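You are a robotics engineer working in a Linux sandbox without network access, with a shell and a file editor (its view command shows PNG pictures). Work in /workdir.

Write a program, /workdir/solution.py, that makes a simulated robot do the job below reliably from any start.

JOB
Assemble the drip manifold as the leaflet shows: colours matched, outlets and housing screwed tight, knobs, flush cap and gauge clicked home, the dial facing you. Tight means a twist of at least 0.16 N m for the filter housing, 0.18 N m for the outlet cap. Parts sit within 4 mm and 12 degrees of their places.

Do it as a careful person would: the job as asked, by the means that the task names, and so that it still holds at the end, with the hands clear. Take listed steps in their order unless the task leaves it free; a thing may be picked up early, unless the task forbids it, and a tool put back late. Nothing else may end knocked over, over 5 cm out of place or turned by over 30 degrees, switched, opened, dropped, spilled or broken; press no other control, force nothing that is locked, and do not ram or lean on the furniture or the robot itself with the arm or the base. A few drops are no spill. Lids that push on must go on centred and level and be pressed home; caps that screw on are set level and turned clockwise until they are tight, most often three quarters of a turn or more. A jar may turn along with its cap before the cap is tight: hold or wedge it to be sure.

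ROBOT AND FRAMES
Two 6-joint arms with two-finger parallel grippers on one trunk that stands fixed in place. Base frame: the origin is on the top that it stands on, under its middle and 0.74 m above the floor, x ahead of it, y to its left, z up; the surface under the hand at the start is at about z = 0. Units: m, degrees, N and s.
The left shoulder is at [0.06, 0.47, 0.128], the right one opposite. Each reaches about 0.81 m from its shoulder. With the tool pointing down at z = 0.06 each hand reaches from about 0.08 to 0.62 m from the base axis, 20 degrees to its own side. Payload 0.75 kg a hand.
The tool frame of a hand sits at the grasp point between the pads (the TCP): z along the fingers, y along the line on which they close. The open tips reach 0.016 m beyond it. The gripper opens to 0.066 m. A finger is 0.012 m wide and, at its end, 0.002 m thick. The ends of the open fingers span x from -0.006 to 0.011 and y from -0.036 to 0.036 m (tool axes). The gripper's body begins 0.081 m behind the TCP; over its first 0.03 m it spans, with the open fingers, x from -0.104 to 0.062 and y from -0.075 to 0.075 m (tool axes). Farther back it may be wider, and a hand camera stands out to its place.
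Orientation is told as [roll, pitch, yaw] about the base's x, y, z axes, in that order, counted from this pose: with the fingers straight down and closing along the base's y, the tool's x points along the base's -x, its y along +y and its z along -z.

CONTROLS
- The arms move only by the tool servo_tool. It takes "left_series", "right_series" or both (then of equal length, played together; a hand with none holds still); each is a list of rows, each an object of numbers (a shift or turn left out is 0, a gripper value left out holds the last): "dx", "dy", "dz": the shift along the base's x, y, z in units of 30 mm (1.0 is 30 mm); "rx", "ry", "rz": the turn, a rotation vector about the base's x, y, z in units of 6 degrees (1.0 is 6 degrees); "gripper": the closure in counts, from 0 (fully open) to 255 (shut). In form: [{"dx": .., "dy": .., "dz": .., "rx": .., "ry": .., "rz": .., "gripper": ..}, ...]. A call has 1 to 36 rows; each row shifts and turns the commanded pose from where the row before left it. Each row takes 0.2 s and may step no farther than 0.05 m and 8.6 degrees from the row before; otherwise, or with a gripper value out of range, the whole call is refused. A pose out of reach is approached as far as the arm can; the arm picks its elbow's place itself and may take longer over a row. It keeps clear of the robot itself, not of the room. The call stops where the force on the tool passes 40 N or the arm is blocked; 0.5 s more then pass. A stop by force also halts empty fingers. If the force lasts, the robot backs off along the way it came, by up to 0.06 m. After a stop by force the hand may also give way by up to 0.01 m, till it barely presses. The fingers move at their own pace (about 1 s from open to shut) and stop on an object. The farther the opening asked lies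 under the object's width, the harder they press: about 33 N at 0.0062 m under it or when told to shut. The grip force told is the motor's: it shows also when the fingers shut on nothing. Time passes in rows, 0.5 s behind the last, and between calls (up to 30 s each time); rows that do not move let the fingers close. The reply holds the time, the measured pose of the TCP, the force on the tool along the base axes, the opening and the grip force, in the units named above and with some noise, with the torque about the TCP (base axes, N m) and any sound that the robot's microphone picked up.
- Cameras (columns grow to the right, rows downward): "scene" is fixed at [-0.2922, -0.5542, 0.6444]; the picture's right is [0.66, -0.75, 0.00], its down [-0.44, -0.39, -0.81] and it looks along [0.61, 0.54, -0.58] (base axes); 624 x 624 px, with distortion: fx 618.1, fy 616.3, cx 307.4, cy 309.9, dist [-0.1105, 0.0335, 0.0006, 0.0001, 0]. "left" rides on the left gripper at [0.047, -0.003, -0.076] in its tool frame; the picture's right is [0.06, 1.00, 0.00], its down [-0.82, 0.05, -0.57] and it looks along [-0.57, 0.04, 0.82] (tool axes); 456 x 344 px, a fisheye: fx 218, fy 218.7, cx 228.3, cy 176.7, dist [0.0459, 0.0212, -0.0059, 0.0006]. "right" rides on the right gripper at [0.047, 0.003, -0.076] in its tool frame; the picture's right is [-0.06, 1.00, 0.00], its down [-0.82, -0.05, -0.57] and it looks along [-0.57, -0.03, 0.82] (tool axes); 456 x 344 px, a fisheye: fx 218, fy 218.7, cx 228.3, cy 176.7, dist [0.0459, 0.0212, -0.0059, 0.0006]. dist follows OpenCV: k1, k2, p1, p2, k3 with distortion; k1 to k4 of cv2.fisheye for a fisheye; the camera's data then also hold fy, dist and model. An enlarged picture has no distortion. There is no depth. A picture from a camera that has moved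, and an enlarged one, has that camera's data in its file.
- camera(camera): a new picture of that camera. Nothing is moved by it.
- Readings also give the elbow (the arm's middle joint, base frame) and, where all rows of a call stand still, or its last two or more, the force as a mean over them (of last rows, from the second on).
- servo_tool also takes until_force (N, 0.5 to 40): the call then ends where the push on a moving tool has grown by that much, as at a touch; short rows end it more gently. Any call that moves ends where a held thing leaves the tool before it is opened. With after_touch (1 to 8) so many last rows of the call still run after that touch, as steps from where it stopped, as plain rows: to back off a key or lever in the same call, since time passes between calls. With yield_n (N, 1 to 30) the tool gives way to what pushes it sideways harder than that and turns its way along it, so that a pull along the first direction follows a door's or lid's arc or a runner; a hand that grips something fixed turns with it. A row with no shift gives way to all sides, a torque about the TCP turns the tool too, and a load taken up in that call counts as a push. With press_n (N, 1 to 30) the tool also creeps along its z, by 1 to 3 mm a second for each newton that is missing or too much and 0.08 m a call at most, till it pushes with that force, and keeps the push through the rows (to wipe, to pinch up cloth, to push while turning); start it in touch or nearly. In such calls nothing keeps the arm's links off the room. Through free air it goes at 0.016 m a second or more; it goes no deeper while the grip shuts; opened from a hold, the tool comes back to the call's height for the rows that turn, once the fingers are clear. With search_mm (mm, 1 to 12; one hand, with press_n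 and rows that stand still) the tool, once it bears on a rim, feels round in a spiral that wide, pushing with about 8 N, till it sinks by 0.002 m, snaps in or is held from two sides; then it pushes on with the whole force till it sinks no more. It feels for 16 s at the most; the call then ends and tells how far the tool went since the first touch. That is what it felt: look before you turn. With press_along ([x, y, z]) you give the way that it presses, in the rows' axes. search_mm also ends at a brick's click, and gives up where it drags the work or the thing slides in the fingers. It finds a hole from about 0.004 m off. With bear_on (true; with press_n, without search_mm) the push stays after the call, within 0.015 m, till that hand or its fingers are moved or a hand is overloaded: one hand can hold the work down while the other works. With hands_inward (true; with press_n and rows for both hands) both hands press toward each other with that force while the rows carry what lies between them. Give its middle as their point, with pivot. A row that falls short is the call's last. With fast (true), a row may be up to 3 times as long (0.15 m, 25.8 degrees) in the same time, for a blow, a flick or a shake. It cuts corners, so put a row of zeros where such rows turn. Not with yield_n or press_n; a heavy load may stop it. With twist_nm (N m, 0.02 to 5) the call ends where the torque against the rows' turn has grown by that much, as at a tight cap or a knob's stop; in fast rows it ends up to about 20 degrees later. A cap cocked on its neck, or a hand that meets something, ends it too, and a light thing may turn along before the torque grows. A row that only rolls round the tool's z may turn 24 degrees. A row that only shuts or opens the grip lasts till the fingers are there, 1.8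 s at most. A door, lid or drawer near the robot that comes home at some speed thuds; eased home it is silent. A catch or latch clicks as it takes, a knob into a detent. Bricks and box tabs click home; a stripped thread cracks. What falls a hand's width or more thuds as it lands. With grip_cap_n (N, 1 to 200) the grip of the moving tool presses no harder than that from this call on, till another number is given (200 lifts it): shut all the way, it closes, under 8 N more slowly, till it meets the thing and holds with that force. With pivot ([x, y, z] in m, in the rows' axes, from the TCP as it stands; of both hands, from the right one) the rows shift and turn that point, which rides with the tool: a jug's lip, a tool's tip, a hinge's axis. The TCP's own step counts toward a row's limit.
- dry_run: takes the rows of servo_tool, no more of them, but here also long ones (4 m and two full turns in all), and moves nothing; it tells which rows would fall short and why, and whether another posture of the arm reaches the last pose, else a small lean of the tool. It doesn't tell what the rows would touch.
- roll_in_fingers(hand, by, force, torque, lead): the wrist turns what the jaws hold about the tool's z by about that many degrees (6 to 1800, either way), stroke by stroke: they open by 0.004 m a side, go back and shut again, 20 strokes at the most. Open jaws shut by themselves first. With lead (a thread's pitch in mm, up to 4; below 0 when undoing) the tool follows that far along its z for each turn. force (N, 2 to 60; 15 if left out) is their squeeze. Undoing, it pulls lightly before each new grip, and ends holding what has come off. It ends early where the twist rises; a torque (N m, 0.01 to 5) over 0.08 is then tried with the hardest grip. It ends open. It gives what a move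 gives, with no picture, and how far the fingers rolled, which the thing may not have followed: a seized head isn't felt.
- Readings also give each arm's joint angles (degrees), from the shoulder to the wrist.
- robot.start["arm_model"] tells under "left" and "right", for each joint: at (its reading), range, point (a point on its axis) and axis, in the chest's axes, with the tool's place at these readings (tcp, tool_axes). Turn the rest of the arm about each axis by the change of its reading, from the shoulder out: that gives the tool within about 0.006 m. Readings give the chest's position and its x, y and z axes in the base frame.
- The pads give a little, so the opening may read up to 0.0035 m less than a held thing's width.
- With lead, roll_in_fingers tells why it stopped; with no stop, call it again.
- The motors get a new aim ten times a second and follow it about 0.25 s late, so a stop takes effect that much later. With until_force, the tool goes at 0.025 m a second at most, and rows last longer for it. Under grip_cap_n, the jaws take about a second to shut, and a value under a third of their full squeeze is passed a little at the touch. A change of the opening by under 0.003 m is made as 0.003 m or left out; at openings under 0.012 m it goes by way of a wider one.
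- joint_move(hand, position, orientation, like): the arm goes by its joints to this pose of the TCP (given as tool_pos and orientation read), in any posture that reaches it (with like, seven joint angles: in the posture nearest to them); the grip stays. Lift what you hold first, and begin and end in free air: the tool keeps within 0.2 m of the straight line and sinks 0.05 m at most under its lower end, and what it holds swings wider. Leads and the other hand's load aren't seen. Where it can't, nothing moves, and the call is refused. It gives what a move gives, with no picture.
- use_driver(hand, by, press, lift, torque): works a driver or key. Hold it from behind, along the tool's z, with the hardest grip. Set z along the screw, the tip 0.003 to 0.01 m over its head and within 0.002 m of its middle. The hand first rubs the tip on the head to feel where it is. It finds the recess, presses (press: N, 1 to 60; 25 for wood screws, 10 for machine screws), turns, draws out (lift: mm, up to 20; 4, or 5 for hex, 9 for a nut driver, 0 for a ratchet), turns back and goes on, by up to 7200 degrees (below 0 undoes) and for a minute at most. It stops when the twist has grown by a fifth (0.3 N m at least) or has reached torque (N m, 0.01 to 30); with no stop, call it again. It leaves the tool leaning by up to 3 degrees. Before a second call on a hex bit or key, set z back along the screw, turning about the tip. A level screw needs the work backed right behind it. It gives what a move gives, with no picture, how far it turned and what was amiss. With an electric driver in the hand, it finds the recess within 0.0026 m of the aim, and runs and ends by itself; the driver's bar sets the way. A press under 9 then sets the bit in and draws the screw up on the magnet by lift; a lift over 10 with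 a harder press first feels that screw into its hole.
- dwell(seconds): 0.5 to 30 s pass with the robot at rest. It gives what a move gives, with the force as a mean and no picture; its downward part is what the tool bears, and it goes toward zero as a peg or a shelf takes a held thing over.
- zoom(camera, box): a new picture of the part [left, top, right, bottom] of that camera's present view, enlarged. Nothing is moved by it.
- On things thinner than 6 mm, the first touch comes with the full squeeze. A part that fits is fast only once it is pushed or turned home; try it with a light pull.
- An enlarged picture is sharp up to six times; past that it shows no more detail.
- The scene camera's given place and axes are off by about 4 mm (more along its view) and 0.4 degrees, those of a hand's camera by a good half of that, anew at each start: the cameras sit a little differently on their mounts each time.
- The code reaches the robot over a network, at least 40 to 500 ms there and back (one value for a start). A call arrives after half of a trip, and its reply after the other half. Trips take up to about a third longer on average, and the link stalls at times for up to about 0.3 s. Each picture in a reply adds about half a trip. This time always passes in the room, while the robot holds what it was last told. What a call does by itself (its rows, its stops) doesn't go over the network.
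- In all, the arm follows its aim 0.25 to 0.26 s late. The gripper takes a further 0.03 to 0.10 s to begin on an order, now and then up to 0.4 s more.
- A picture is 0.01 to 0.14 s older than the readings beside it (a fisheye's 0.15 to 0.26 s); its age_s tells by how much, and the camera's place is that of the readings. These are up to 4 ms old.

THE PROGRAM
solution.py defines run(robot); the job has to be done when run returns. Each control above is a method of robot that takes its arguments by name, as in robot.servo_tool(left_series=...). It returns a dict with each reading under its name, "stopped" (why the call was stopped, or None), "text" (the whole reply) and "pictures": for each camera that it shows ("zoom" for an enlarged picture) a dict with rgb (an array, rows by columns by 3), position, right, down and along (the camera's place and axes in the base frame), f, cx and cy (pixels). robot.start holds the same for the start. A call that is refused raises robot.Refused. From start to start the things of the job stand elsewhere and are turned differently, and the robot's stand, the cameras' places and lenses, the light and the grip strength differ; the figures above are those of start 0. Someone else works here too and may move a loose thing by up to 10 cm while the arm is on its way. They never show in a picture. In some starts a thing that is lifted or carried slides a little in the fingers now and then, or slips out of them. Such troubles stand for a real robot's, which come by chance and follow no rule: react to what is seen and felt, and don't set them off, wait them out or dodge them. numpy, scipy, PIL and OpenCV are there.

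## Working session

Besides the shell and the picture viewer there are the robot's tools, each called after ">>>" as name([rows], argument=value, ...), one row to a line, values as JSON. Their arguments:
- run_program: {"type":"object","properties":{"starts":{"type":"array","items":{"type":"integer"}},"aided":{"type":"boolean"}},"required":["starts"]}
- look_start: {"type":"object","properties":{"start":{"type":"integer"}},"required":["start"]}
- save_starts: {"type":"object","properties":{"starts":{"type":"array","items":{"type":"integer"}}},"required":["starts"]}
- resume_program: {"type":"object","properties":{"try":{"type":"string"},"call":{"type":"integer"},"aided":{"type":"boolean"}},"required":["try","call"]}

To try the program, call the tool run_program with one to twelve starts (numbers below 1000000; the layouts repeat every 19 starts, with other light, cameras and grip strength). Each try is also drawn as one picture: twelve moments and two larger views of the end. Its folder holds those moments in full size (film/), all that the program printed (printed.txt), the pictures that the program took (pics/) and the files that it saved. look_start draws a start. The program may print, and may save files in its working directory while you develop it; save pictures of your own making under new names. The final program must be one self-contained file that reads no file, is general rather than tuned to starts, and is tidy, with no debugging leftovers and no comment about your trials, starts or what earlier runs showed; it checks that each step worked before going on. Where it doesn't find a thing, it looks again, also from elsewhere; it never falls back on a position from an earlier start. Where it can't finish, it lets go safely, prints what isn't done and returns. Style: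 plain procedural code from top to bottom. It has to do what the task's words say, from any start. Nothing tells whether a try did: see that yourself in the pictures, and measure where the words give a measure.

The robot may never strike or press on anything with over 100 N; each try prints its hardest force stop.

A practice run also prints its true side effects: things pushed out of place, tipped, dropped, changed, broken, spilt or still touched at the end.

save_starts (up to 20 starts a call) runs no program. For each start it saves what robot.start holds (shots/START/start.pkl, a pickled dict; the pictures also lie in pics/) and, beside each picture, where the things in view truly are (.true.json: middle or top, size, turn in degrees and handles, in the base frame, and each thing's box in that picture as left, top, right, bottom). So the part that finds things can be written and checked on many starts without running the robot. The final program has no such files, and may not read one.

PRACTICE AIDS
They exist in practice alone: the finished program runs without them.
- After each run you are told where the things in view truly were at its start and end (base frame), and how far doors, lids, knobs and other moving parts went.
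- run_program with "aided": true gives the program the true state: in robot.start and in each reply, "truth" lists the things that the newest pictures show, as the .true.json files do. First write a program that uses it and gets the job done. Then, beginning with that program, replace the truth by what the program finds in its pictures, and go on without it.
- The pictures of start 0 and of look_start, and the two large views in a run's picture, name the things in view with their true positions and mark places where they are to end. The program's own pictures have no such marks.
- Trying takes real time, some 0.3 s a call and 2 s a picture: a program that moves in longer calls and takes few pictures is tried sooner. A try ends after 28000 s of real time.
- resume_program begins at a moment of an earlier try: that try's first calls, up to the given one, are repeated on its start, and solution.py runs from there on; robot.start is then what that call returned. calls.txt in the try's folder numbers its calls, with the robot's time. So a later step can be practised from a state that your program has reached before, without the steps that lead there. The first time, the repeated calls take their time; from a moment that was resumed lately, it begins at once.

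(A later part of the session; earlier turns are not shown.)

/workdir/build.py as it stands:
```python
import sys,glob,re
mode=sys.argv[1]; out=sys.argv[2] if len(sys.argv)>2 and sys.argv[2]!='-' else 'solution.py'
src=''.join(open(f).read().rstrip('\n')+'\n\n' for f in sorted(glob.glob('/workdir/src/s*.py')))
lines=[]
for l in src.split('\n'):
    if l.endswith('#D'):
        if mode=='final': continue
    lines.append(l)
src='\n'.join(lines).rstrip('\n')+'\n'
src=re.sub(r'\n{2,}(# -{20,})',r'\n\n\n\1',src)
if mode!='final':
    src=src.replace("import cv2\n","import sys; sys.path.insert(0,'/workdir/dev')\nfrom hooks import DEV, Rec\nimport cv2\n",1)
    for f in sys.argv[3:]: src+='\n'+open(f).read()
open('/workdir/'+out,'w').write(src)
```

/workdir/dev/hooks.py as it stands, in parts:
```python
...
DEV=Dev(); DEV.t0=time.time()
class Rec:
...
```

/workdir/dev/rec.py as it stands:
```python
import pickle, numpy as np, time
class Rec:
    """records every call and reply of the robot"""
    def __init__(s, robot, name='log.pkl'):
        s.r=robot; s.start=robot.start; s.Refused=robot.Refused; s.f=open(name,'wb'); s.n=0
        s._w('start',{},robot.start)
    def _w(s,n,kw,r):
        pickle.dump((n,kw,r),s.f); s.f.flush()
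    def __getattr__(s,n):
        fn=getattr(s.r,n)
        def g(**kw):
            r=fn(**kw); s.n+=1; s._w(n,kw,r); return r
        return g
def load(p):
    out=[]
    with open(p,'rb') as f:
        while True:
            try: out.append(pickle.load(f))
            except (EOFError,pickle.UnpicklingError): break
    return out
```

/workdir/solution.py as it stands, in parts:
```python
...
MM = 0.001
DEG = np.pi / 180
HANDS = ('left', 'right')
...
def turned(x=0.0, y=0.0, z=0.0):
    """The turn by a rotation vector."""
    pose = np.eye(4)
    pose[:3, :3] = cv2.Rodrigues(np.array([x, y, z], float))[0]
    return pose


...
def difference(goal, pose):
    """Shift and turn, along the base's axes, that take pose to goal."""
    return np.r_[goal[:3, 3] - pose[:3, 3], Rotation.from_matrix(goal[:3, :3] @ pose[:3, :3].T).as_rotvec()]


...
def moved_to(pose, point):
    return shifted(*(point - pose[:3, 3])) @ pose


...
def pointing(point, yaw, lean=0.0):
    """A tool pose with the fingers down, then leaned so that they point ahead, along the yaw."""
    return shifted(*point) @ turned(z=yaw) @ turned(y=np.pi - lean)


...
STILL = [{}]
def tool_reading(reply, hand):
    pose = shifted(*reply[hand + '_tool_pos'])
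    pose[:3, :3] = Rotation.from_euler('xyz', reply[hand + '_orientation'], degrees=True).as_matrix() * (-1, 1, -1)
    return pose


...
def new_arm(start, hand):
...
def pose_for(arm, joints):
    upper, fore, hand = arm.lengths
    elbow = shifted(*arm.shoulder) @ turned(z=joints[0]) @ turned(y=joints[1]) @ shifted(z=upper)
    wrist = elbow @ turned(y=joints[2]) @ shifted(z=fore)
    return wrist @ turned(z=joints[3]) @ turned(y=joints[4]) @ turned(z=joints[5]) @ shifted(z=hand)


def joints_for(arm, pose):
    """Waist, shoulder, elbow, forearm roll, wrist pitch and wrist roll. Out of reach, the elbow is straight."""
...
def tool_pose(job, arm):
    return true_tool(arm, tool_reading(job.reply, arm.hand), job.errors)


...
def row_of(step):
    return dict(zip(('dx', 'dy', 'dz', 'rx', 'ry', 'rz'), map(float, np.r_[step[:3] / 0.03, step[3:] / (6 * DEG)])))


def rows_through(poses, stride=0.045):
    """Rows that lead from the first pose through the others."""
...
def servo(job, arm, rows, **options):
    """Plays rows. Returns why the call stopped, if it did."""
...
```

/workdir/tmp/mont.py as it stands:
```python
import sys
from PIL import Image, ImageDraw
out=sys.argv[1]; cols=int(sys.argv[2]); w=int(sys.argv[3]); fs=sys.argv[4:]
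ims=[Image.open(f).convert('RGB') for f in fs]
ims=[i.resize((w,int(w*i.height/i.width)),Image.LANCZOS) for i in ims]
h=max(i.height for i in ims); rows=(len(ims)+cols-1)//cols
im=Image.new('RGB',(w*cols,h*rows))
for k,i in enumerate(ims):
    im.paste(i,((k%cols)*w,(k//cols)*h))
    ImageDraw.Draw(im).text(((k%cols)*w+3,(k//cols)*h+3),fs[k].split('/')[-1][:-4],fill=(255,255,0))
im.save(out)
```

```bash
cd /workdir; head -56 runs/009_start0/dev.txt | sed 's/  */ /g'; tail -12 runs/009_start0/dev.txt; ls runs/009_start0/pics | grep png | tr '\n' ' '
```

```text
#1 err [0.1 0.7 6.5] [-0.1 0. 0.3] F [-13.6 16.8 -6.8]
#2 step want [ 0.09 -0.13 -1.03 -0.07 1.08 -0.21] slack [ 0.4 -2.3 0. 0. 0.7 0. ] got [ 0.12 -0.04 -2.24 -0. 2.29 -0.38] trail [ 0.17 -1.23 0.66 -0.22 -0.85 0.02]
#2 err [-0.2 -0.5 -5.6] [-0.1 -0. -0.2] F [-5.4 4.8 -7.6]
#3 step want [-0.03 -0.08 1.21 -0.07 -1.2 0.17] slack [-0.37 0. 0. 0. 0. 0.13] got [-0.17 0.04 0.52 0.01 -0.7 -0.17] trail [-0.06 -1.28 1.24 -0.22 -0.85 0.49]
#3 err [ 0.3 1.1 -2.5] [-0. 0.1 -0.2] F [ 13.1 -14.8 5.5]
#4 step want [ 0.14 -0.13 0.69 -0.07 -0.5 0.34] slack [0.26 0. 0. 0. 0. 0. ] got [ 0.11 -0.01 0.51 -0. -0.5 0.11] trail [ 0.23 -1.27 0.74 -0.22 -0.35 0.37]
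#4 ERR [-0.5 0.5 0.1] [-0. 0.1 -0.2]
#4 err [-0.5 0.5 -9.9] [-0. 0.1 -0.2] F [ 12.7 -14.6 5.5]
#5 step want [ 0.03 -0.19 2.21 -0.07 -1.95 0.22] slack [ 0. 0. 0. 0. -0. 0.] got [ 0.1 -0.04 2.61 -0.37 -2.23 0.6 ] trail [ 0.13 -1.3 0.15 0.14 -0.07 -0.22]
#5 err [ 0.5 -0. 3.4] [-0. -0.4 0.3] F [ 14.8 -15.7 4.7]
#6 step want [-0.07 -0.15 -0.4 0.29 0.28 -0.37] slack [-0.33 0. -0.7 0.01 0.42 0. ] got [-0.17 -0.04 -0.83 0.36 0.67 -0.16] trail [-0.11 -1.26 -0.12 0.08 -0.05 -0.36]
#6 err [ 0.3 0.5 -1.3] [-0.1 0. 0.3] F [-1.3 2. -8. ]
#7 step want [ 0.09 -0.11 0.43 -0.07 -0.4 -0.21] slack [ 0.31 0. 0.67 -0.23 -0.3 0. ] got [ 0.2 -0.1 0.85 -0.44 -0.49 -0.2 ] trail [ 0.09 -1.16 0.13 0.22 -0.26 -0.16]
#7 ERR [ 1. -0.6 2.3] [ 0. -0.5 -0.1]
#7 err [1.41 0.39 2.3 ] [ 0. -0.5 -0.1] F [ 16.2 -17.2 3.5]
#8 step want [ 0. -0.12 -0.23 0.37 0.02 0.1 ] slack [ 0. 0. -0.68 0. 0. 0.3 ] got [ 0.01 -0.16 -0.32 0.38 -0.28 0.21] trail [ 0.08 -1.11 -0.46 0.13 0.02 0.04]
#8 err [-0.99 0.89 -0.8 ] [0.3 0.3 0.1] F [-0.9 0.5 -7.6]
#9 step want [-0.01 0.04 0.09 -0.02 0.3 -0.11] slack [ 0. 2.26 1.01 0. 0.33 -0.19] got [ 0.03 -0. 1.33 -0.06 0.09 -0.36] trail [ 0.05 1.19 -0.69 0.19 0.56 0.1 ]
#9 err [ 2.31 -2.81 6.1 ] [-0.7 -0.7 -0.3] F [-2.8 3.1 -2.4]
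#10 step want [-0.04 0.04 -1.24 0.04 0.21 0.25] slack [-0.25 0. 0. 0. 0. 0.05] got [-0.01 -0.02 -1. 0.03 0.46 0.19] trail [-0.23 1.21 -0.79 0.12 0.1 0.22]
#10 ERR [ 1.01 -1.41 0.7 ] [-0.3 -0.3 -0.1]
#11 WAIT [ 0.91 -0.91 0.3 ] [-0.3 -0.3 0. ]
#11 err [ 0.91 -0.91 -9.7 ] [-0.3 -0.3 0. ] F [-9.1 10.6 -3.8]
#12 step want [-0. -0.02 1.89 0.02 -2.29 -0. ] slack [ 0. -2.3 1.1 0. -0.45 0. ] got [-0.01 -0.05 2.24 0.01 -2.48 0.39] trail [-0.19 -1.12 0.2 0.11 -0.17 -0.24]
#12 err [ 0.51 -0.41 1.6 ] [-0.1 -0.1 0.4] F [ 15.8 -16.3 4.6]
#13 step want [ 0.01 0.03 -0.35 0. 0.18 -0.39] slack [ 0. 2.27 -0.75 0. 0.52 0. ] got [-0.01 -0.19 0.19 -0. 0. -0.51] trail [-0.18 1.37 -1.09 0.11 0.53 -0.03]
#13 err [ 1.11 -0.91 0.9 ] [-0.1 -0.1 -0.1] F [-12.1 14.2 -5.6]
#14 step want [ 0.02 0.22 -0.54 0.01 0.18 0.12] slack [0.38 0. 0. 0. 0. 0.18] got [ 0.12 0.16 -0.75 0.01 0.45 0.12] trail [ 0.1 1.21 -0.34 0.11 0.08 0.15]
#14 ERR [-0.49 -0.71 -1.6 ] [-0. -0. -0.1]
#14 err [-0.09 -2.28 -1.6 ] [-0. -0. -0.1] F [-10.9 11.5 -3.9]
#15 step want [-0.18 0.4 -0.37 0. -0.03 -0.08] slack [-0.3 0. -0.21 0. 0. 0. ] got [-0.2 0.35 -0.46 0.01 -0.04 -0. ] trail [-0.18 1.2 -0.47 0.1 0.12 0.15]
#15 err [-0.09 0.32 -0.9 ] [0.1 0.1 0.1] F [-12. 13.8 -5.2]
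#16 step want [ 0.02 0.05 0.08 -0.01 0.01 -0.08] slack [0.38 0. 1.02 0. 0. 0. ] got [ 0.08 0.01 0.54 -0.02 0.02 0.08] trail [0.14 1.19 0.09 0.12 0.1 0.07]
#16 err [ 0.81 -1.58 2. ] [-0.3 -0.3 0.1] F [ 2. -3.9 5.3]
#17 step want [-0.06 0.04 -0.46 0.02 -0.01 -0.16] slack [-0.34 0. -0.64 0. 0. -0.22] got [-0.09 0.15 -0.64 0.02 0.06 -0.09] trail [-0.17 1.04 -0.37 0.11 0.04 -0.22]
#17 ERR [-0.09 0.52 0. ] [-0. -0. 0.1]
#17 err [ -0.09 0.52 -10. ] [-0. -0. 0.1] F [-12.6 14.9 -4.3]
#18 step want [ 0.03 -0.02 1.94 -0. -1.92 -0.07] slack [ 0.37 0. 0.92 0. -0.39 0. ] got [ 0.18 0.05 2.43 -0.01 -2.33 -0.12] trail [ 0.05 0.99 0.07 0.11 0.06 -0.03]
#18 err [-0.69 -1.18 3.1 ] [-0.1 -0.1 -0.2] F [ 3.6 -4. 6.2]
#19 step want [-0.15 -0.07 -0.48 0.01 0.41 0.05] slack [-0.25 -2.14 -0.62 0. 0.29 0. ] got [-0.22 -0.27 -0.36 0.08 0.41 -0.22] trail [-0.13 -0.95 -0.68 0.03 0.34 0.19]
#19 err [ 0.61 -0.18 -1.1 ] [-0. 0.1 -0.2] F [ 8.4 -7.6 -2.7]
#20 step want [ 0.07 0.2 -0.13 -0.07 -0.01 0.27] slack [ 0.33 2.1 0. -0.18 0. 0. ] got [ 0.04 -0.01 -0.01 -0.07 -0.05 0.04] trail [ 0.23 1.37 -0.66 -0.16 0.39 0.38]
#20 ERR [ 0.41 -0.08 -1.3 ] [ 0.1 0.1 -0.2]
#21 err [ 0.7 0.3 -9.8] [ 1.1 -0.4 -0.2] F [ 8. -7.4 2.2]
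#22 step want [-0.56 1.05 0.9 1.08 -1.39 -0.71] slack [ 0. 2.3 0. 0.3 0. -0.3] got [-0.41 1.57 1.06 0.99 -1.47 -0.13] trail [-0.35 0.63 0.4 0.25 -0.27 -0.74]
#22 err [ 0. -0.7 3.4] [-0.39 -0.46 0.4 ] F [1.4 0.1 6.7]
#23 step want [-0.15 -0.52 -0.15 0.1 0.08 -0.59] slack [ 0. -1.78 -0.95 0. 0.62 0. ] got [-0.02 -0.47 -0.51 -0.04 0.57 -0.31] trail [-0.33 -1.2 -0.19 0.29 -0.14 -0.43]
#23 err [-0.3 0. -1.5] [-0.05 -0.22 0.1 ] F [ 0.2 -0.9 -9. ]
#24 step want [-0.13 -0.05 0.36 0.14 -0.49 -0.28] slack [ 0. 0. 0.74 0. -0.21 0. ] got [-0.05 -0.35 0.63 0.08 -0.77 -0.08] trail [-0.29 -0.85 0.28 0.21 -0.07 -0.36]
#24 ERR [ 0.1 -0.5 -0.2] [0.27 0.17 0.1 ]
#24 err [ 0.1 -0.5 -10.2] [0.27 0.17 0.1 ] F [ 6.9 -8.5 2.8]
#25 step want [-0.09 1.02 1.03 0.06 -1.74 -0.21] slack [ 0. 2. 0.27 0. -0.28 0. ] got [-0.26 1.42 1.43 0.41 -2.07 -0.91] trail [-0.03 0.75 0.16 -0.26 -0.02 0.56]
#25 err [ 0.5 -1. 3.9] [-0.56 -0.05 -0.4 ] F [0.7 0.7 5. ]
#26 step want [ 0.17 -0.4 -0.39 -0.35 0.33 0.71] slack [ 0.23 -1.9 -0.71 0. 0.37 0. ] got [ 0.12 -0.5 -0.39 -0.37 0.52 0.36] trail [ 0.25 -1.05 -0.55 -0.13 0.15 0.5 ]
#26 err [ 0.7 -0.3 -0.5] [-0.06 -0.08 -0.3 ] F [-1. -0.9 -8.9]
#27 step want [ 0.05 0.1 -0. 0.02 -0.2 0.35] slack [ 0. 2.2 0. 0. -0.5 0. ] got [ 0.1 0.66 -0.26 -0.02 -0.3 0.61] trail [ 0.15 0.59 -0.29 -0.12 -0.25 -0.11]
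#43 0 0.07
#46 60 0.05
#49 115 0.04
#52 160 0.03
#55 205 0.01
#58 255 0.00
#63 0 0.07
#66 60 0.05
#69 115 0.04
#72 160 0.03
#75 205 0.01
#78 255 0.00
000_left.png 000_right.png 000_scene.png 053_left.png 054_zoom.png 057_left.png 058_zoom.png 060_left.png 061_zoom.png 064_left.png 065_zoom.png 067_left.png 068_zoom.png 070_left.png 071_zoom.png 077_right.png 078_zoom.png 080_right.png 081_zoom.png 083_right.png 084_zoom.png 087_right.png 088_zoom.png 090_right.png 091_zoom.png 094_right.png 095_zoom.png 098_zoom.png 101_zoom.png 
```

```bash
cd /workdir; cat > dev/lag.py <<'E'
import sys; sys.path.insert(0,'/workdir'); sys.path.insert(0,'/workdir/dev')
import solution as S, numpy as np
from rec import load
from solution import *
np.set_printoptions(precision=2,suppress=True,linewidth=220,floatmode='fixed',sign=' ')
def jac(arm,q):
    return np.array([difference(pose_for(arm,q+1e-6*e),pose_for(arm,q))/1e-6 for e in np.eye(6)]).T
def table(name,h,lo=0,hi=99):
    log=load(f'runs/{name}/log.pkl'); st=log[0][2]; arm=new_arm(st,h); cmd=tool_reading(st,h); qp=joints_for(arm,cmd); cp=qp; out=[]
    for n,(nm,kw,r) in enumerate(log):
        if nm!='servo_tool' or h+'_series' not in kw: continue
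        for w in kw[h+'_series']:
            cmd=moved_to(turned(*[6*DEG*w.get(k,0) for k in('rx','ry','rz')])@cmd,cmd[:3,3]+[.03*w.get(k,0) for k in('dx','dy','dz')])
        q=joints_for(arm,tool_reading(r,h)); qc=joints_for(arm,cmd)
        tau=jac(arm,q).T@np.r_[r[h+'_ft_force'],r[h+'_wrist_torque']]
        out.append((qc-cp,q-qp,qc-q,tau,q))
        if lo<=n<=hi: print(f'{n:2d} dc',(qc-cp)/DEG,'dq',(q-qp)/DEG,'lag',(qc-q)/DEG,'tau',tau)
        qp=q; cp=qc
    return out
if __name__=='__main__':
    table(sys.argv[1],sys.argv[2],int(sys.argv[3]),int(sys.argv[4]))
E
python dev/lag.py 009_start0 left 2 32; python -c "
import sys; sys.path.insert(0,'dev')
from rec import load
l=load('runs/009_start0/log.pkl'); print(l[3][1]); print(l[3][2]['text'])"
```

```text
{'left_series': [{'dx': -0.07969681369560852, 'dy': -0.07323047481753026, 'dz': 0.0, 'rx': 0.00020582869870944598, 'ry': -0.000270699288456665, 'rz': -0.08404384507412196}, {'dx': -0.005473698144253802, 'dy': -0.018005865519442797, 'dz': -0.18661157476610274, 'rx': -0.016425559716306024, 'ry': -0.0003422754093768454, 'rz': -0.03292391667372624}, {}]}
clock: 4.3
left_tool_pos: [0.3997, 0.0989, 0.1725]
left_orientation: [0.0, -0.1, 0.2]
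left_ft_force: [13.1, -14.8, 5.5]
left_wrist_torque: [0.28, 0.25, -0.01]
left_opening: 0.066
left_grip_force: 0.0
left_joint angles: [47.5, 30.4, 0.0, 56.5, -0.1, 93.0, 47.7]
left_elbow: [0.197, 0.32, 0.356]
right_tool_pos: [0.3389, -0.1042, 0.2267]
right_orientation: [-0.4, 0.4, 0.1]
right_ft_force: [4.2, 5.5, 4.3]
right_wrist_torque: [-0.32, 0.1, -0.04]
right_opening: 0.066
right_grip_force: 0.0
right_joint angles: [52.7, 21.4, 0.0, 60.9, 0.1, 98.4, 52.6]
right_elbow: [0.1601, -0.3391, 0.3858]
left joints allow a turn about the tool's z of: [220.0, -120.0]
chest position: [-0.0002, 0.0, 0.128]
chest axes: [[1.0, 0.0, 0.0], [0.0, 1.0, 0.0], [0.0, 0.0, 1.0]]Traceback (most recent call last):
  File "/workdir/dev/lag.py", line 21, in <module>
    table(sys.argv[1],sys.argv[2],int(sys.argv[3]),int(sys.argv[4]))
    ~~~~~^^^^^^^^^^^^^^^^^^^^^^^^^^^^^^^^^^^^^^^^^^^^^^^^^^^^^^^^^^^
  File "/workdir/dev/lag.py", line 9, in table
    log=load(f'runs/{name}/log.pkl'); st=log[0][2]; arm=new_arm(st,h); cmd=tool_reading(st,h); qp=joints_for(arm,cmd); cp=qp; out=[]
                                                        ~~~~~~~^^^^^^
  File "/workdir/solution.py", line 388, in new_arm
    lens['size'] = lens.pop('rgb').shape[1::-1]
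                   ^^^^^^^^^^^^^^^^^^^^^
AttributeError: 'NoneType' object has no attribute 'shape'
```

```bash
cd /workdir; sed -i "s/st=log\[0\]\[2\]; arm=new_arm/st=log[0][2]; st['pictures'][h]['rgb']=np.zeros((344,456,3)); arm=new_arm/" dev/lag.py; python dev/lag.py 009_start0 left 2 34 | sed 's/  */ /g'
```

```text
 2 dc [ 0.49 -2.32 -1.21 -0.07 1.86 -0.21] dq [ 0.12 -0.04 -2.24 -0.00 2.29 -0.38] lag [ 0.26 -1.26 -0.55 -0.29 0.31 -0.20] tau [-0.38 3.09 3.18 -0.14 1.04 0.02]
 3 dc [-0.40 -0.12 1.27 -0.07 -1.23 0.30] dq [-0.17 0.04 0.52 0.01 -0.70 -0.17] lag [ 0.03 -1.42 0.20 -0.37 -0.21 0.27] tau [-0.18 -1.51 -4.91 -0.06 -3.57 0.01]
 4 dc [ 0.40 -0.14 0.71 -0.08 -0.50 0.34] dq [ 0.11 -0.01 0.51 -0.00 -0.50 0.11] lag [ 0.32 -1.55 0.40 -0.44 -0.21 0.50] tau [-0.24 -1.59 -4.89 -0.09 -3.50 -0.03]
 5 dc [ 0.03 -0.21 2.25 -0.08 -1.97 0.23] dq [ 0.10 -0.04 2.61 -0.37 -2.23 0.60] lag [ 0.25 -1.72 0.04 -0.15 0.05 0.14] tau [ 0.11 -1.44 -5.41 -0.04 -4.00 0.03]
 6 dc [-0.40 -0.13 -1.13 0.30 0.71 -0.38] dq [-0.17 -0.04 -0.83 0.36 0.67 -0.16] lag [ 0.01 -1.81 -0.26 -0.21 0.08 -0.08] tau [ 0.22 3.54 2.46 0.01 0.07 -0.02]
 7 dc [ 0.40 -0.13 1.13 -0.30 -0.71 -0.21] dq [ 0.20 -0.10 0.85 -0.44 -0.49 -0.20] lag [ 0.21 -1.84 0.01 -0.07 -0.14 -0.08] tau [ 0.10 -0.68 -5.38 0.10 -4.34 0.05]
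 8 dc [ 0.00 -0.10 -0.94 0.36 0.01 0.41] dq [ 0.01 -0.16 -0.32 0.38 -0.28 0.21] lag [ 0.20 -1.78 -0.61 -0.09 0.15 0.11] tau [-0.10 3.42 2.11 -0.15 -0.16 -0.06]
 9 dc [-0.00 2.21 1.24 0.01 0.57 -0.31] dq [ 0.03 -0.00 1.33 -0.06 0.09 -0.36] lag [ 0.16 0.44 -0.70 -0.02 0.64 0.17] tau [ 0.05 0.70 1.17 0.02 0.44 -0.03]
10 dc [-0.29 0.07 -1.28 -0.01 0.22 0.30] dq [-0.01 -0.02 -1.00 0.03 0.46 0.19] lag [-0.11 0.52 -0.98 -0.05 0.40 0.28] tau [ 0.02 2.23 5.40 0.00 3.51 -0.02]
11 dc [ 0.00 0.00 0.00 0.00 0.00 0.00] dq [-0.03 0.11 -0.26 0.00 0.15 0.07] lag [-0.08 0.41 -0.72 -0.05 0.25 0.22] tau [ 0.28 1.17 3.60 0.13 2.49 -0.03]
12 dc [ 0.00 -2.31 2.97 -0.00 -2.73 0.01] dq [-0.01 -0.05 2.24 0.01 -2.48 0.39] lag [-0.07 -1.85 0.01 -0.07 -0.01 -0.16] tau [ 0.27 -1.47 -5.74 0.15 -4.15 0.01]
13 dc [-0.00 2.25 -1.01 0.01 0.66 -0.40] dq [-0.01 -0.19 0.19 -0.00 0.00 -0.51] lag [-0.06 0.60 -1.19 -0.06 0.65 -0.05] tau [ 0.31 2.01 5.18 0.11 3.32 0.06]
14 dc [ 0.40 0.23 -0.55 -0.00 0.18 0.30] dq [ 0.12 0.16 -0.75 0.01 0.45 0.12] lag [ 0.22 0.66 -0.99 -0.07 0.38 0.13] tau [-0.05 1.37 4.22 -0.04 2.95 -0.04]
15 dc [-0.49 0.41 -0.58 -0.00 -0.00 0.00] dq [-0.20 0.35 -0.46 0.01 -0.04 -0.00] lag [-0.06 0.72 -1.12 -0.08 0.42 0.14] tau [ 0.29 2.05 5.16 0.08 3.50 -0.03]
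16 dc [ 0.40 0.02 1.14 0.00 -0.01 -0.00] dq [ 0.08 0.01 0.54 -0.02 0.02 0.08] lag [ 0.26 0.73 -0.52 -0.05 0.39 0.06] tau [-0.59 -2.32 -2.20 -0.27 -0.57 0.00]
17 dc [-0.40 0.07 -1.13 0.00 0.00 -0.38] dq [-0.09 0.15 -0.64 0.02 0.06 -0.09] lag [-0.05 0.65 -1.01 -0.06 0.33 -0.23] tau [ 0.37 1.64 5.20 0.15 3.79 0.04]
18 dc [ 0.40 -0.06 2.96 0.00 -2.35 0.01] dq [ 0.18 0.05 2.43 -0.01 -2.33 -0.12] lag [ 0.16 0.53 -0.47 -0.06 0.31 -0.11] tau [-0.02 -2.71 -2.67 -0.04 -0.71 -0.02]
19 dc [-0.40 -2.12 -1.24 -0.01 0.75 0.00] dq [-0.22 -0.27 -0.36 0.08 0.41 -0.22] lag [-0.02 -1.32 -1.35 -0.14 0.65 0.11] tau [ 0.50 1.87 -1.26 0.20 -1.89 0.02]
20 dc [ 0.40 2.23 -0.02 -0.26 -0.04 0.26] dq [ 0.04 -0.01 -0.01 -0.07 -0.05 0.04] lag [ 0.35 0.92 -1.36 -0.33 0.66 0.34] tau [-0.02 -0.21 1.05 -0.02 1.21 -0.01]
21 dc [ -1.73 -42.27 58.18 -0.47 -17.39 39.08] dq [ -1.18 -40.91 56.28 -1.09 -15.79 39.17] lag [-0.20 -0.44 0.55 0.29 -0.95 0.25] tau [ 0.36 -0.13 -3.44 0.29 -1.79 -0.01]
22 dc [-0.56 3.39 0.84 1.39 -1.36 -1.04] dq [-0.41 1.57 1.06 0.99 -1.47 -0.13] lag [-0.35 1.38 0.33 0.69 -0.84 -0.66] tau [ 0.31 -1.59 -1.76 0.16 0.20 0.02]
23 dc [-0.15 -2.33 -1.05 0.10 0.69 -0.58] dq [-0.02 -0.47 -0.51 -0.04 0.57 -0.31] lag [-0.48 -0.48 -0.21 0.83 -0.72 -0.94] tau [-0.17 2.27 1.93 -0.08 -0.52 0.04]
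24 dc [-0.13 -0.04 1.09 0.14 -0.70 -0.29] dq [-0.05 -0.35 0.63 0.08 -0.77 -0.08] lag [-0.57 -0.17 0.26 0.89 -0.65 -1.15] tau [-0.14 -0.39 -3.71 -0.07 -1.79 0.04]
25 dc [-0.07 3.06 1.24 -0.01 -2.00 -0.22] dq [-0.26 1.42 1.43 0.41 -2.07 -0.91] lag [-0.39 1.48 0.07 0.48 -0.58 -0.46] tau [ 0.27 -1.17 -1.07 0.21 0.30 0.02]
26 dc [ 0.39 -2.33 -1.05 -0.34 0.68 0.70] dq [ 0.12 -0.50 -0.39 -0.37 0.52 0.36] lag [-0.11 -0.36 -0.59 0.51 -0.43 -0.11] tau [-0.39 2.21 2.09 -0.15 -0.38 -0.00]
27 dc [ 0.06 2.31 -0.03 -0.01 -0.68 0.35] dq [ 0.10 0.66 -0.26 -0.02 -0.30 0.61] lag [-0.15 1.30 -0.37 0.52 -0.81 -0.37] tau [-0.43 0.23 1.31 -0.29 1.08 -0.00]
28 dc [-0.41 -2.48 1.31 -0.00 0.67 -0.31] dq [-0.13 -1.05 0.79 -0.00 0.26 -0.13] lag [-0.44 -0.13 0.16 0.52 -0.40 -0.55] tau [ 0.34 -0.14 -3.71 0.20 -2.38 -0.01]
29 dc [ 0.41 2.31 -1.13 0.00 -0.67 -0.14] dq [ 0.02 0.73 -0.35 -0.00 -0.38 -0.08] lag [-0.05 1.44 -0.63 0.52 -0.69 -0.60] tau [-0.15 0.78 3.77 -0.12 2.35 -0.00]
30 dc [ 0.05 -2.32 0.04 0.00 0.68 -0.00] dq [ 0.06 -0.39 -0.36 0.02 0.65 -0.15] lag [-0.05 -0.49 -0.23 0.51 -0.66 -0.45] tau [-0.19 1.41 0.29 -0.15 -0.60 -0.07]
31 dc [ 0.00 0.00 0.00 0.00 0.00 0.00] dq [ 0.04 -0.09 -0.15 0.03 0.05 0.03] lag [-0.09 -0.40 -0.08 0.47 -0.71 -0.48] tau [-0.41 0.91 -0.69 -0.33 -0.84 -0.04]
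32 dc [-0.43 3.23 2.42 -0.00 -2.78 -0.02] dq [-0.07 1.41 2.09 -0.05 -2.60 0.05] lag [-0.46 1.42 0.24 0.52 -0.88 -0.55] tau [ 0.30 -1.75 -2.04 0.13 0.12 0.00]
33 dc [ 0.39 -2.34 -1.05 0.01 0.69 -0.01] dq [ 0.00 -0.72 -0.39 0.03 0.31 -0.41] lag [-0.07 -0.20 -0.41 0.50 -0.50 -0.15] tau [ 0.10 1.69 0.73 0.03 -0.59 0.00]
34 dc [ 0.03 2.34 1.05 -0.01 -0.70 0.43] dq [ 0.00 0.59 0.59 0.01 -0.58 0.60] lag [-0.04 1.55 0.05 0.48 -0.62 -0.32] tau [-0.34 -1.43 -1.56 -0.26 0.26 -0.05]
```

```bash
cd /workdir; cat > exp/e2.py <<'E'
def run(robot):
    robot=Rec(robot); start=robot.start
    job=SimpleNamespace(robot=robot,reply=start,arms=[new_arm(start,h) for h in HANDS],errors=np.zeros(45),doubt=np.eye(45))
    arm=job.arms[0]
    goal=pointing([.40,.10,.15],-30*DEG,0)
    servo(job,arm,rows_through([tool_pose(job,arm),goal])+STILL*3)
    c=joints_for(arm,goal)
    def js(d,n=1,still=0):
        nonlocal c
        q=joints_for(arm,tool_reading(job.reply,'left'))
        servo(job,arm,rows_through([pose_for(arm,c+d*k/n) for k in range(n+1)])+STILL*still); c=c+d
        return joints_for(arm,tool_reading(job.reply,'left'))-q
    E=np.eye(6)
    for j,s in((0,.1),(1,.5),(2,.3),(4,.2),(3,.15),(5,.15)):
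        for sg,n in((1,7),(-1,10),(1,8)):
            out=np.array([js(E[j]*sg*s*DEG) for i in range(n)])
            DEV.log('joint',j,'step',sg*s,out[:,j]/DEG,'others',np.delete(out.sum(0),j)/DEG)
        js(-5*s*DEG*E[j])
    for j,s in((1,4),(2,3)):
        for n in(1,3,8):
            for sg in(1,-1):
                DEV.log('ramp',j,sg*s,n,js(E[j]*sg*s*DEG,n)/DEG,'then',js(E[j]*0,1)[j]/DEG,js(E[j]*0,1,5)[j]/DEG)
E
python build.py dev solution.py exp/e2.py;  P=runs/009_start0/pics; python tmp/mont.py tmp/a.png 4 456 $P/053_left.png $P/060_left.png $P/067_left.png $P/070_left.png $P/054_zoom.png $P/061_zoom.png $P/068_zoom.png $P/071_zoom.png $P/098_zoom.png $P/101_zoom.png runs/009_start5/pics/098_zoom.png runs/009_start5/pics/10[01]_zoom.png
```

```text
(no output)
```

>>> run_program(starts=[0])

```text
start 0: the program ran to its end; ended at 205 s after 193 calls; force stops 0; side effects: none; picture: runs/010_start0/film.png
truly, at the start (base frame, m): drip manifold middle [0.393, -0.001, 0.039], turned -90.0 degrees; filter screen middle [0.238, 0.164, 0.029], turned 63.0 degrees; flow insert middle [0.109, -0.04, 0.013], turned -79.0 degrees; line marker middle [0.321, -0.298, 0.056], turned -89.0 degrees; flow insert middle [0.256, 0.053, 0.013], turned 61.0 degrees; line marker middle [0.413, -0.297, 0.056], turned -89.0 degrees; flow insert middle [0.17, -0.149, 0.013], turned 24.0 degrees; line marker middle [0.275, -0.299, 0.056], turned -89.0 degrees; flow insert middle [0.155, 0.226, 0.013], turned -161.0 degrees; line marker middle [0.367, -0.298, 0.056], turned -89.0 degrees; filter housing middle [0.459, 0.347, 0.025], turned -21.0 degrees; pressure gauge middle [0.264, 0.279, 0.01], turned -160.0 degrees; outlet cap middle [0.267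, 0.444, 0.021], turned -105.0 degrees; valve knob middle [0.214, 0.109, 0.008], turned -3.0 degrees; outlet cap middle [0.357, 0.376, 0.021], turned -61.0 degrees; valve knob middle [0.3, -0.387, 0.008], turned 165.0 degrees
truly, at the end (base frame, m): drip manifold middle [0.393, -0.001, 0.039], turned -90.0 degrees; filter screen middle [0.238, 0.164, 0.029], turned 63.0 degrees; flow insert middle [0.109, -0.04, 0.013], turned -79.0 degrees; line marker middle [0.321, -0.298, 0.056], turned -89.0 degrees; flow insert middle [0.256, 0.053, 0.013], turned 61.0 degrees; line marker middle [0.413, -0.297, 0.056], turned -89.0 degrees; flow insert middle [0.17, -0.149, 0.013], turned 24.0 degrees; line marker middle [0.275, -0.299, 0.056], turned -89.0 degrees; flow insert middle [0.155, 0.226, 0.013], turned -161.0 degrees; line marker middle [0.367, -0.298, 0.056], turned -89.0 degrees; filter housing middle [0.459, 0.347, 0.025], turned -21.0 degrees; pressure gauge middle [0.264, 0.279, 0.01], turned -160.0 degrees; outlet cap middle [0.267, 0.444, 0.021], turned -105.0 degrees; valve knob middle [0.214, 0.109, 0.008], turned -3.0 degrees; outlet cap middle [0.357, 0.376, 0.021], turned -61.0 degrees; valve knob middle [0.3, -0.387, 0.008], turned 165.0 degrees
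```

View /workdir/tmp/a.png

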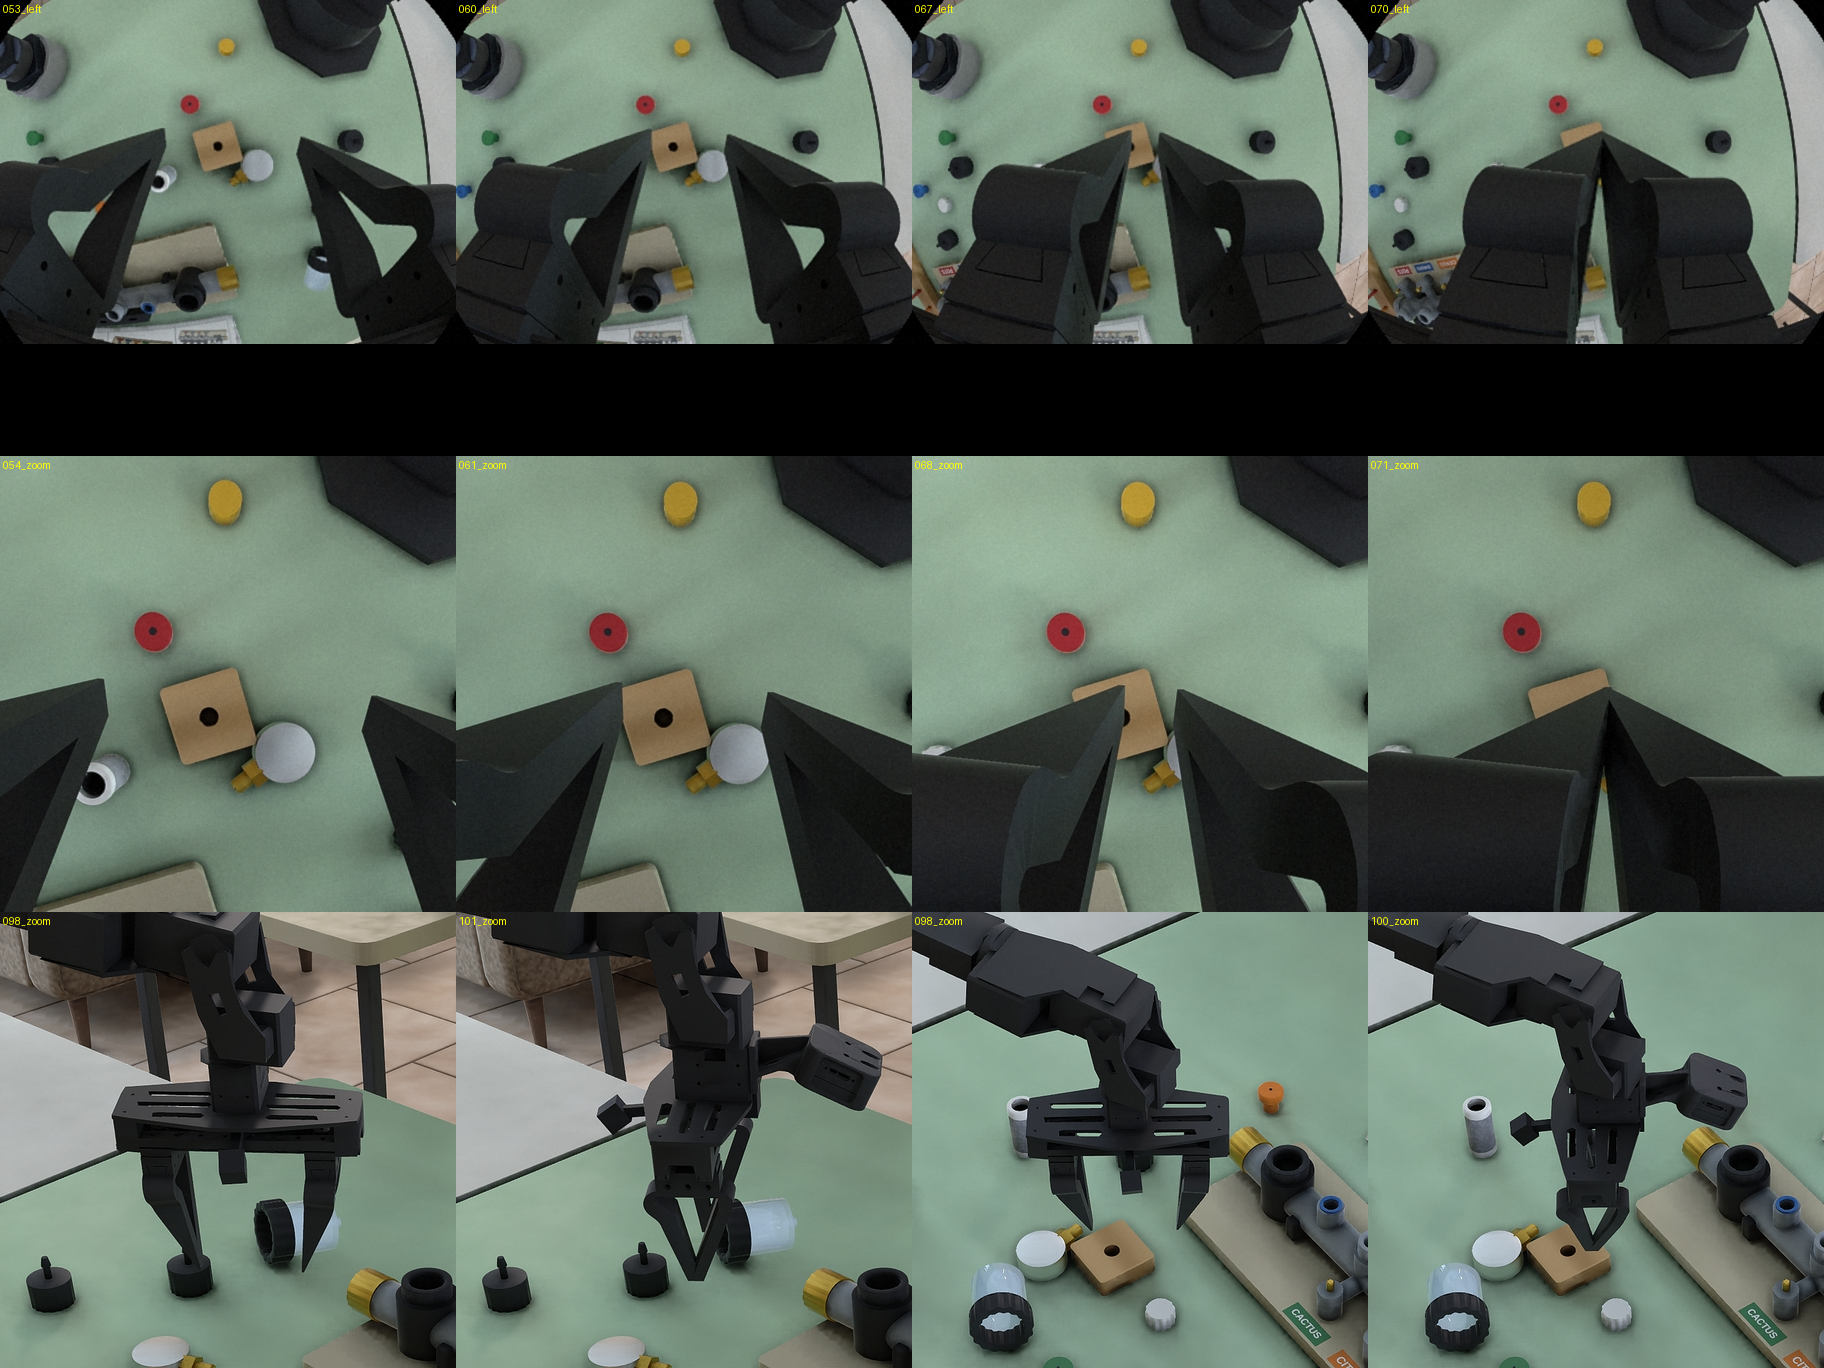

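```bash
cd /workdir; cat runs/010_start0/dev.txt | sed 's/  */ /g'
```

```text
#8 joint 0 step 0.10 [-0.01 0.03 0.03 0.03 0.2 -0. 0.16] others [ 0.3 -0.57 -0.01 -0.04 0.24]
#18 joint 0 step -0.10 [ 0.02 0. 0. -0.06 -0.09 -0.09 -0.16 -0.11 -0.07 -0.07] others [ 0.19 -0.06 -0.03 -0.04 0.07]
#26 joint 0 step 0.10 [-0.01 0. 0. 0.07 0.08 0.08 0.14 0.1 ] others [ 0.01 0.03 0. -0.05 -0.04]
#34 joint 1 step 0.50 [0.07 0.58 0.69 0.21 0.54 0.5 0.56] others [-0.14 -0.04 0.03 0.15 -0.12]
#44 joint 1 step -0.50 [ 0.14 0.02 0.02 -0.02 -0.16 -0.67 -0.28 -0.28 -0.75 -0.23] others [-0.08 -0.62 0.02 0.43 -0.01]
#52 joint 1 step 0.50 [-0.42 -0.04 -0. 0. 0.31 0.06 0.84 0.54] others [ 0.04 0.56 -0.04 -0.39 -0.05]
#60 joint 2 step 0.30 [ 0.21 0.08 0.65 -0.09 0.22 0.98 0.19] others [-0.03 -0.49 0.05 -0.58 -0.01]
#70 joint 2 step -0.30 [-0.11 -0.14 -0.27 -0.14 -0.57 -0.04 -0.62 -0.09 -0.39 -0.08] others [ 0.01 -0.28 -0.07 0.3 0.08]
#78 joint 2 step 0.30 [-0.09 0.07 0.21 0.02 0.24 0.33 0.56 0.11] others [ 0.01 -0.2 0.02 0.01 -0.08]
#86 joint 4 step 0.20 [-0.2 0.06 0.43 0.12 -0.01 0.62 0.18] others [ 0.03 -0.11 -0.59 -0.05 0.03]
#96 joint 4 step -0.20 [-0.18 -0.05 0.06 -0.18 -0.5 -0.01 -0.19 -0.18 -0.05 -0.3 ] others [ 0.01 -0.16 0.06 -0. 0.01]
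#104 joint 4 step 0.20 [-0.13 -0.09 0.35 0.05 0.04 0.16 0.27 -0.02] others [-0.02 -0.09 0. 0.04 -0.12]
#112 joint 3 step 0.15 [-0.04 0.37 0. 0. 0.35 0. 0. ] others [-0.04 -0.09 0.03 -0.46 -0.06]
#122 joint 3 step -0.15 [ 0.03 0. 0. -0. -0.32 -0.1 0.03 -0.31 -0.09 0. ] others [-0. -0.1 0.08 0.1 0.02]
#130 joint 3 step 0.15 [-0. 0.03 0. 0. 0.35 -0. 0. 0.35] others [-0.01 0.01 0.05 -0.05 -0.03]
#138 joint 5 step 0.15 [-0.01 0.2 -0.01 -0.01 0.18 0.22 0.39] others [-0.04 0.07 -0.32 -0.03 0.04]
#148 joint 5 step -0.15 [-0.03 -0.01 -0.38 -0.12 0.09 -0. -0.39 -0.12 -0.01 -0.4 ] others [-0.06 -0.1 0.17 0.05 0.05]
#156 joint 5 step 0.15 [-0.02 -0. 0.41 -0. -0.01 0.3 -0. -0. ] others [-0.01 -0.02 -0.1 0.01 0.12]
#160 ramp 1 4 1 [ 0.04 2.82 0.23 -0.3 -0.42 -0.03] then 0.18 -0.02
#163 ramp 1 -4 1 [ 0.01 -1.62 -0.1 -0.02 0.14 0.09] then -0.12 -0.04
#166 ramp 1 4 3 [-0.01 1.71 -0.07 -0.01 0.04 -0.08] then 0.01 0.00
#169 ramp 1 -4 3 [ 0.05 -1.42 -0.08 0.01 0.15 0.03] then -0.09 -0.05
#172 ramp 1 4 8 [-0.03 1.24 0.06 0.02 -0.04 -0.01] then 0.06 0.04
#175 ramp 1 -4 8 [-0.05 -1.31 0.17 0.07 -0.09 -0.06] then -0.05 -0.12
#178 ramp 2 3 1 [-0. -0.05 1.92 -0.02 0.22 0.03] then 0.33 0.11
#181 ramp 2 -3 1 [ 0.01 0.06 -2.12 -0.03 0.16 0.08] then 0.06 -0.05
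#184 ramp 2 3 3 [-0.01 0.01 1.89 0. 0.09 -0.08] then 0.09 0.31
#187 ramp 2 -3 3 [ 0. -0.04 -2.86 -0.01 0.27 0.06] then -0.26 0.05
#190 ramp 2 3 8 [-0. 0.01 2.78 0.04 -0.26 -0.07] then 0.06 -0.02
#193 ramp 2 -3 8 [ 0. -0.2 -2.21 0.02 0.01 0.07] then -0.14 -0.21
```

```bash
cd /workdir; cat > exp/e3.py <<'E'
def run(robot):
    robot=Rec(robot); start=robot.start
    job=SimpleNamespace(robot=robot,reply=start,arms=[new_arm(start,h) for h in HANDS],errors=np.zeros(45),doubt=np.eye(45))
    arm=job.arms[0]
    goal=pointing([.40,.10,.13],-47*DEG,0); Rz=turned(z=47*DEG)[:3,:3]
    def rep(tag):
        e=difference(tool_pose(job,arm),goal); DEV.log(tag,'t',job.reply['clock'],'off',Rz@e[:3]/MM,Rz@e[3:]/DEG,'q',((joints_for(arm,tool_pose(job,arm))-joints_for(arm,goal))/DEG),'F',(Rz@job.reply.get('left_mean force',job.reply['left_ft_force'])).round())
    servo(job,arm,rows_through([tool_pose(job,arm),goal])); rep('arrive')
    def wait():
        for n in(1,1,8,20): servo(job,arm,STILL*n); rep('   wait')
    wait()
    for d in([0,0,4,0,0,0],[0,0,-8,0,0,0],[2,0,0,0,0,0],[-4,0,0,0,0,0],[0,1.5,0,0,0,0],[0,-3,0,0,0,0],[0,0,0,0,1,0]):
        d=np.array(d,float); s=np.r_[Rz.T@d[:3]*MM,Rz.T@d[3:]*DEG]; goal=moved_to(turned(*s[3:])@goal,goal[:3,3]+s[:3])
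        servo(job,arm,[row_of(s)]); rep(str(d)); wait()
E
python build.py dev solution.py exp/e3.py
```

```text
(no output)
```

>>> run_program(starts=[0])

```text
start 0: the program ran to its end; ended at 81 s after 40 calls; force stops 0; side effects: none; picture: runs/011_start0/film.png
truly, at the start (base frame, m): drip manifold middle [0.393, -0.001, 0.039], turned -90.0 degrees; filter screen middle [0.238, 0.164, 0.029], turned 63.0 degrees; flow insert middle [0.109, -0.04, 0.013], turned -79.0 degrees; line marker middle [0.321, -0.298, 0.056], turned -89.0 degrees; flow insert middle [0.256, 0.053, 0.013], turned 61.0 degrees; line marker middle [0.413, -0.297, 0.056], turned -89.0 degrees; flow insert middle [0.17, -0.149, 0.013], turned 24.0 degrees; line marker middle [0.275, -0.299, 0.056], turned -89.0 degrees; flow insert middle [0.155, 0.226, 0.013], turned -161.0 degrees; line marker middle [0.367, -0.298, 0.056], turned -89.0 degrees; filter housing middle [0.459, 0.347, 0.025], turned -21.0 degrees; pressure gauge middle [0.264, 0.279, 0.01], turned -160.0 degrees; outlet cap middle [0.267, 0.444, 0.021], turned -105.0 degrees; valve knob middle [0.214, 0.109, 0.008], turned -3.0 degrees; outlet cap middle [0.357, 0.376, 0.021], turned -61.0 degrees; valve knob middle [0.3, -0.387, 0.008], turned 165.0 degrees
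truly, at the end (base frame, m): drip manifold middle [0.393, -0.001, 0.039], turned -90.0 degrees; filter screen middle [0.238, 0.164, 0.029], turned 63.0 degrees; flow insert middle [0.109, -0.04, 0.013], turned -79.0 degrees; line marker middle [0.321, -0.298, 0.056], turned -89.0 degrees; flow insert middle [0.256, 0.053, 0.013], turned 61.0 degrees; line marker middle [0.413, -0.297, 0.056], turned -89.0 degrees; flow insert middle [0.17, -0.149, 0.013], turned 24.0 degrees; line marker middle [0.275, -0.299, 0.056], turned -89.0 degrees; flow insert middle [0.155, 0.226, 0.013], turned -161.0 degrees; line marker middle [0.367, -0.298, 0.056], turned -89.0 degrees; filter housing middle [0.459, 0.347, 0.025], turned -21.0 degrees; pressure gauge middle [0.264, 0.279, 0.01], turned -160.0 degrees; outlet cap middle [0.267, 0.444, 0.021], turned -105.0 degrees; valve knob middle [0.214, 0.109, 0.008], turned -3.0 degrees; outlet cap middle [0.357, 0.376, 0.021], turned -61.0 degrees; valve knob middle [0.3, -0.387, 0.008], turned 165.0 degrees
```

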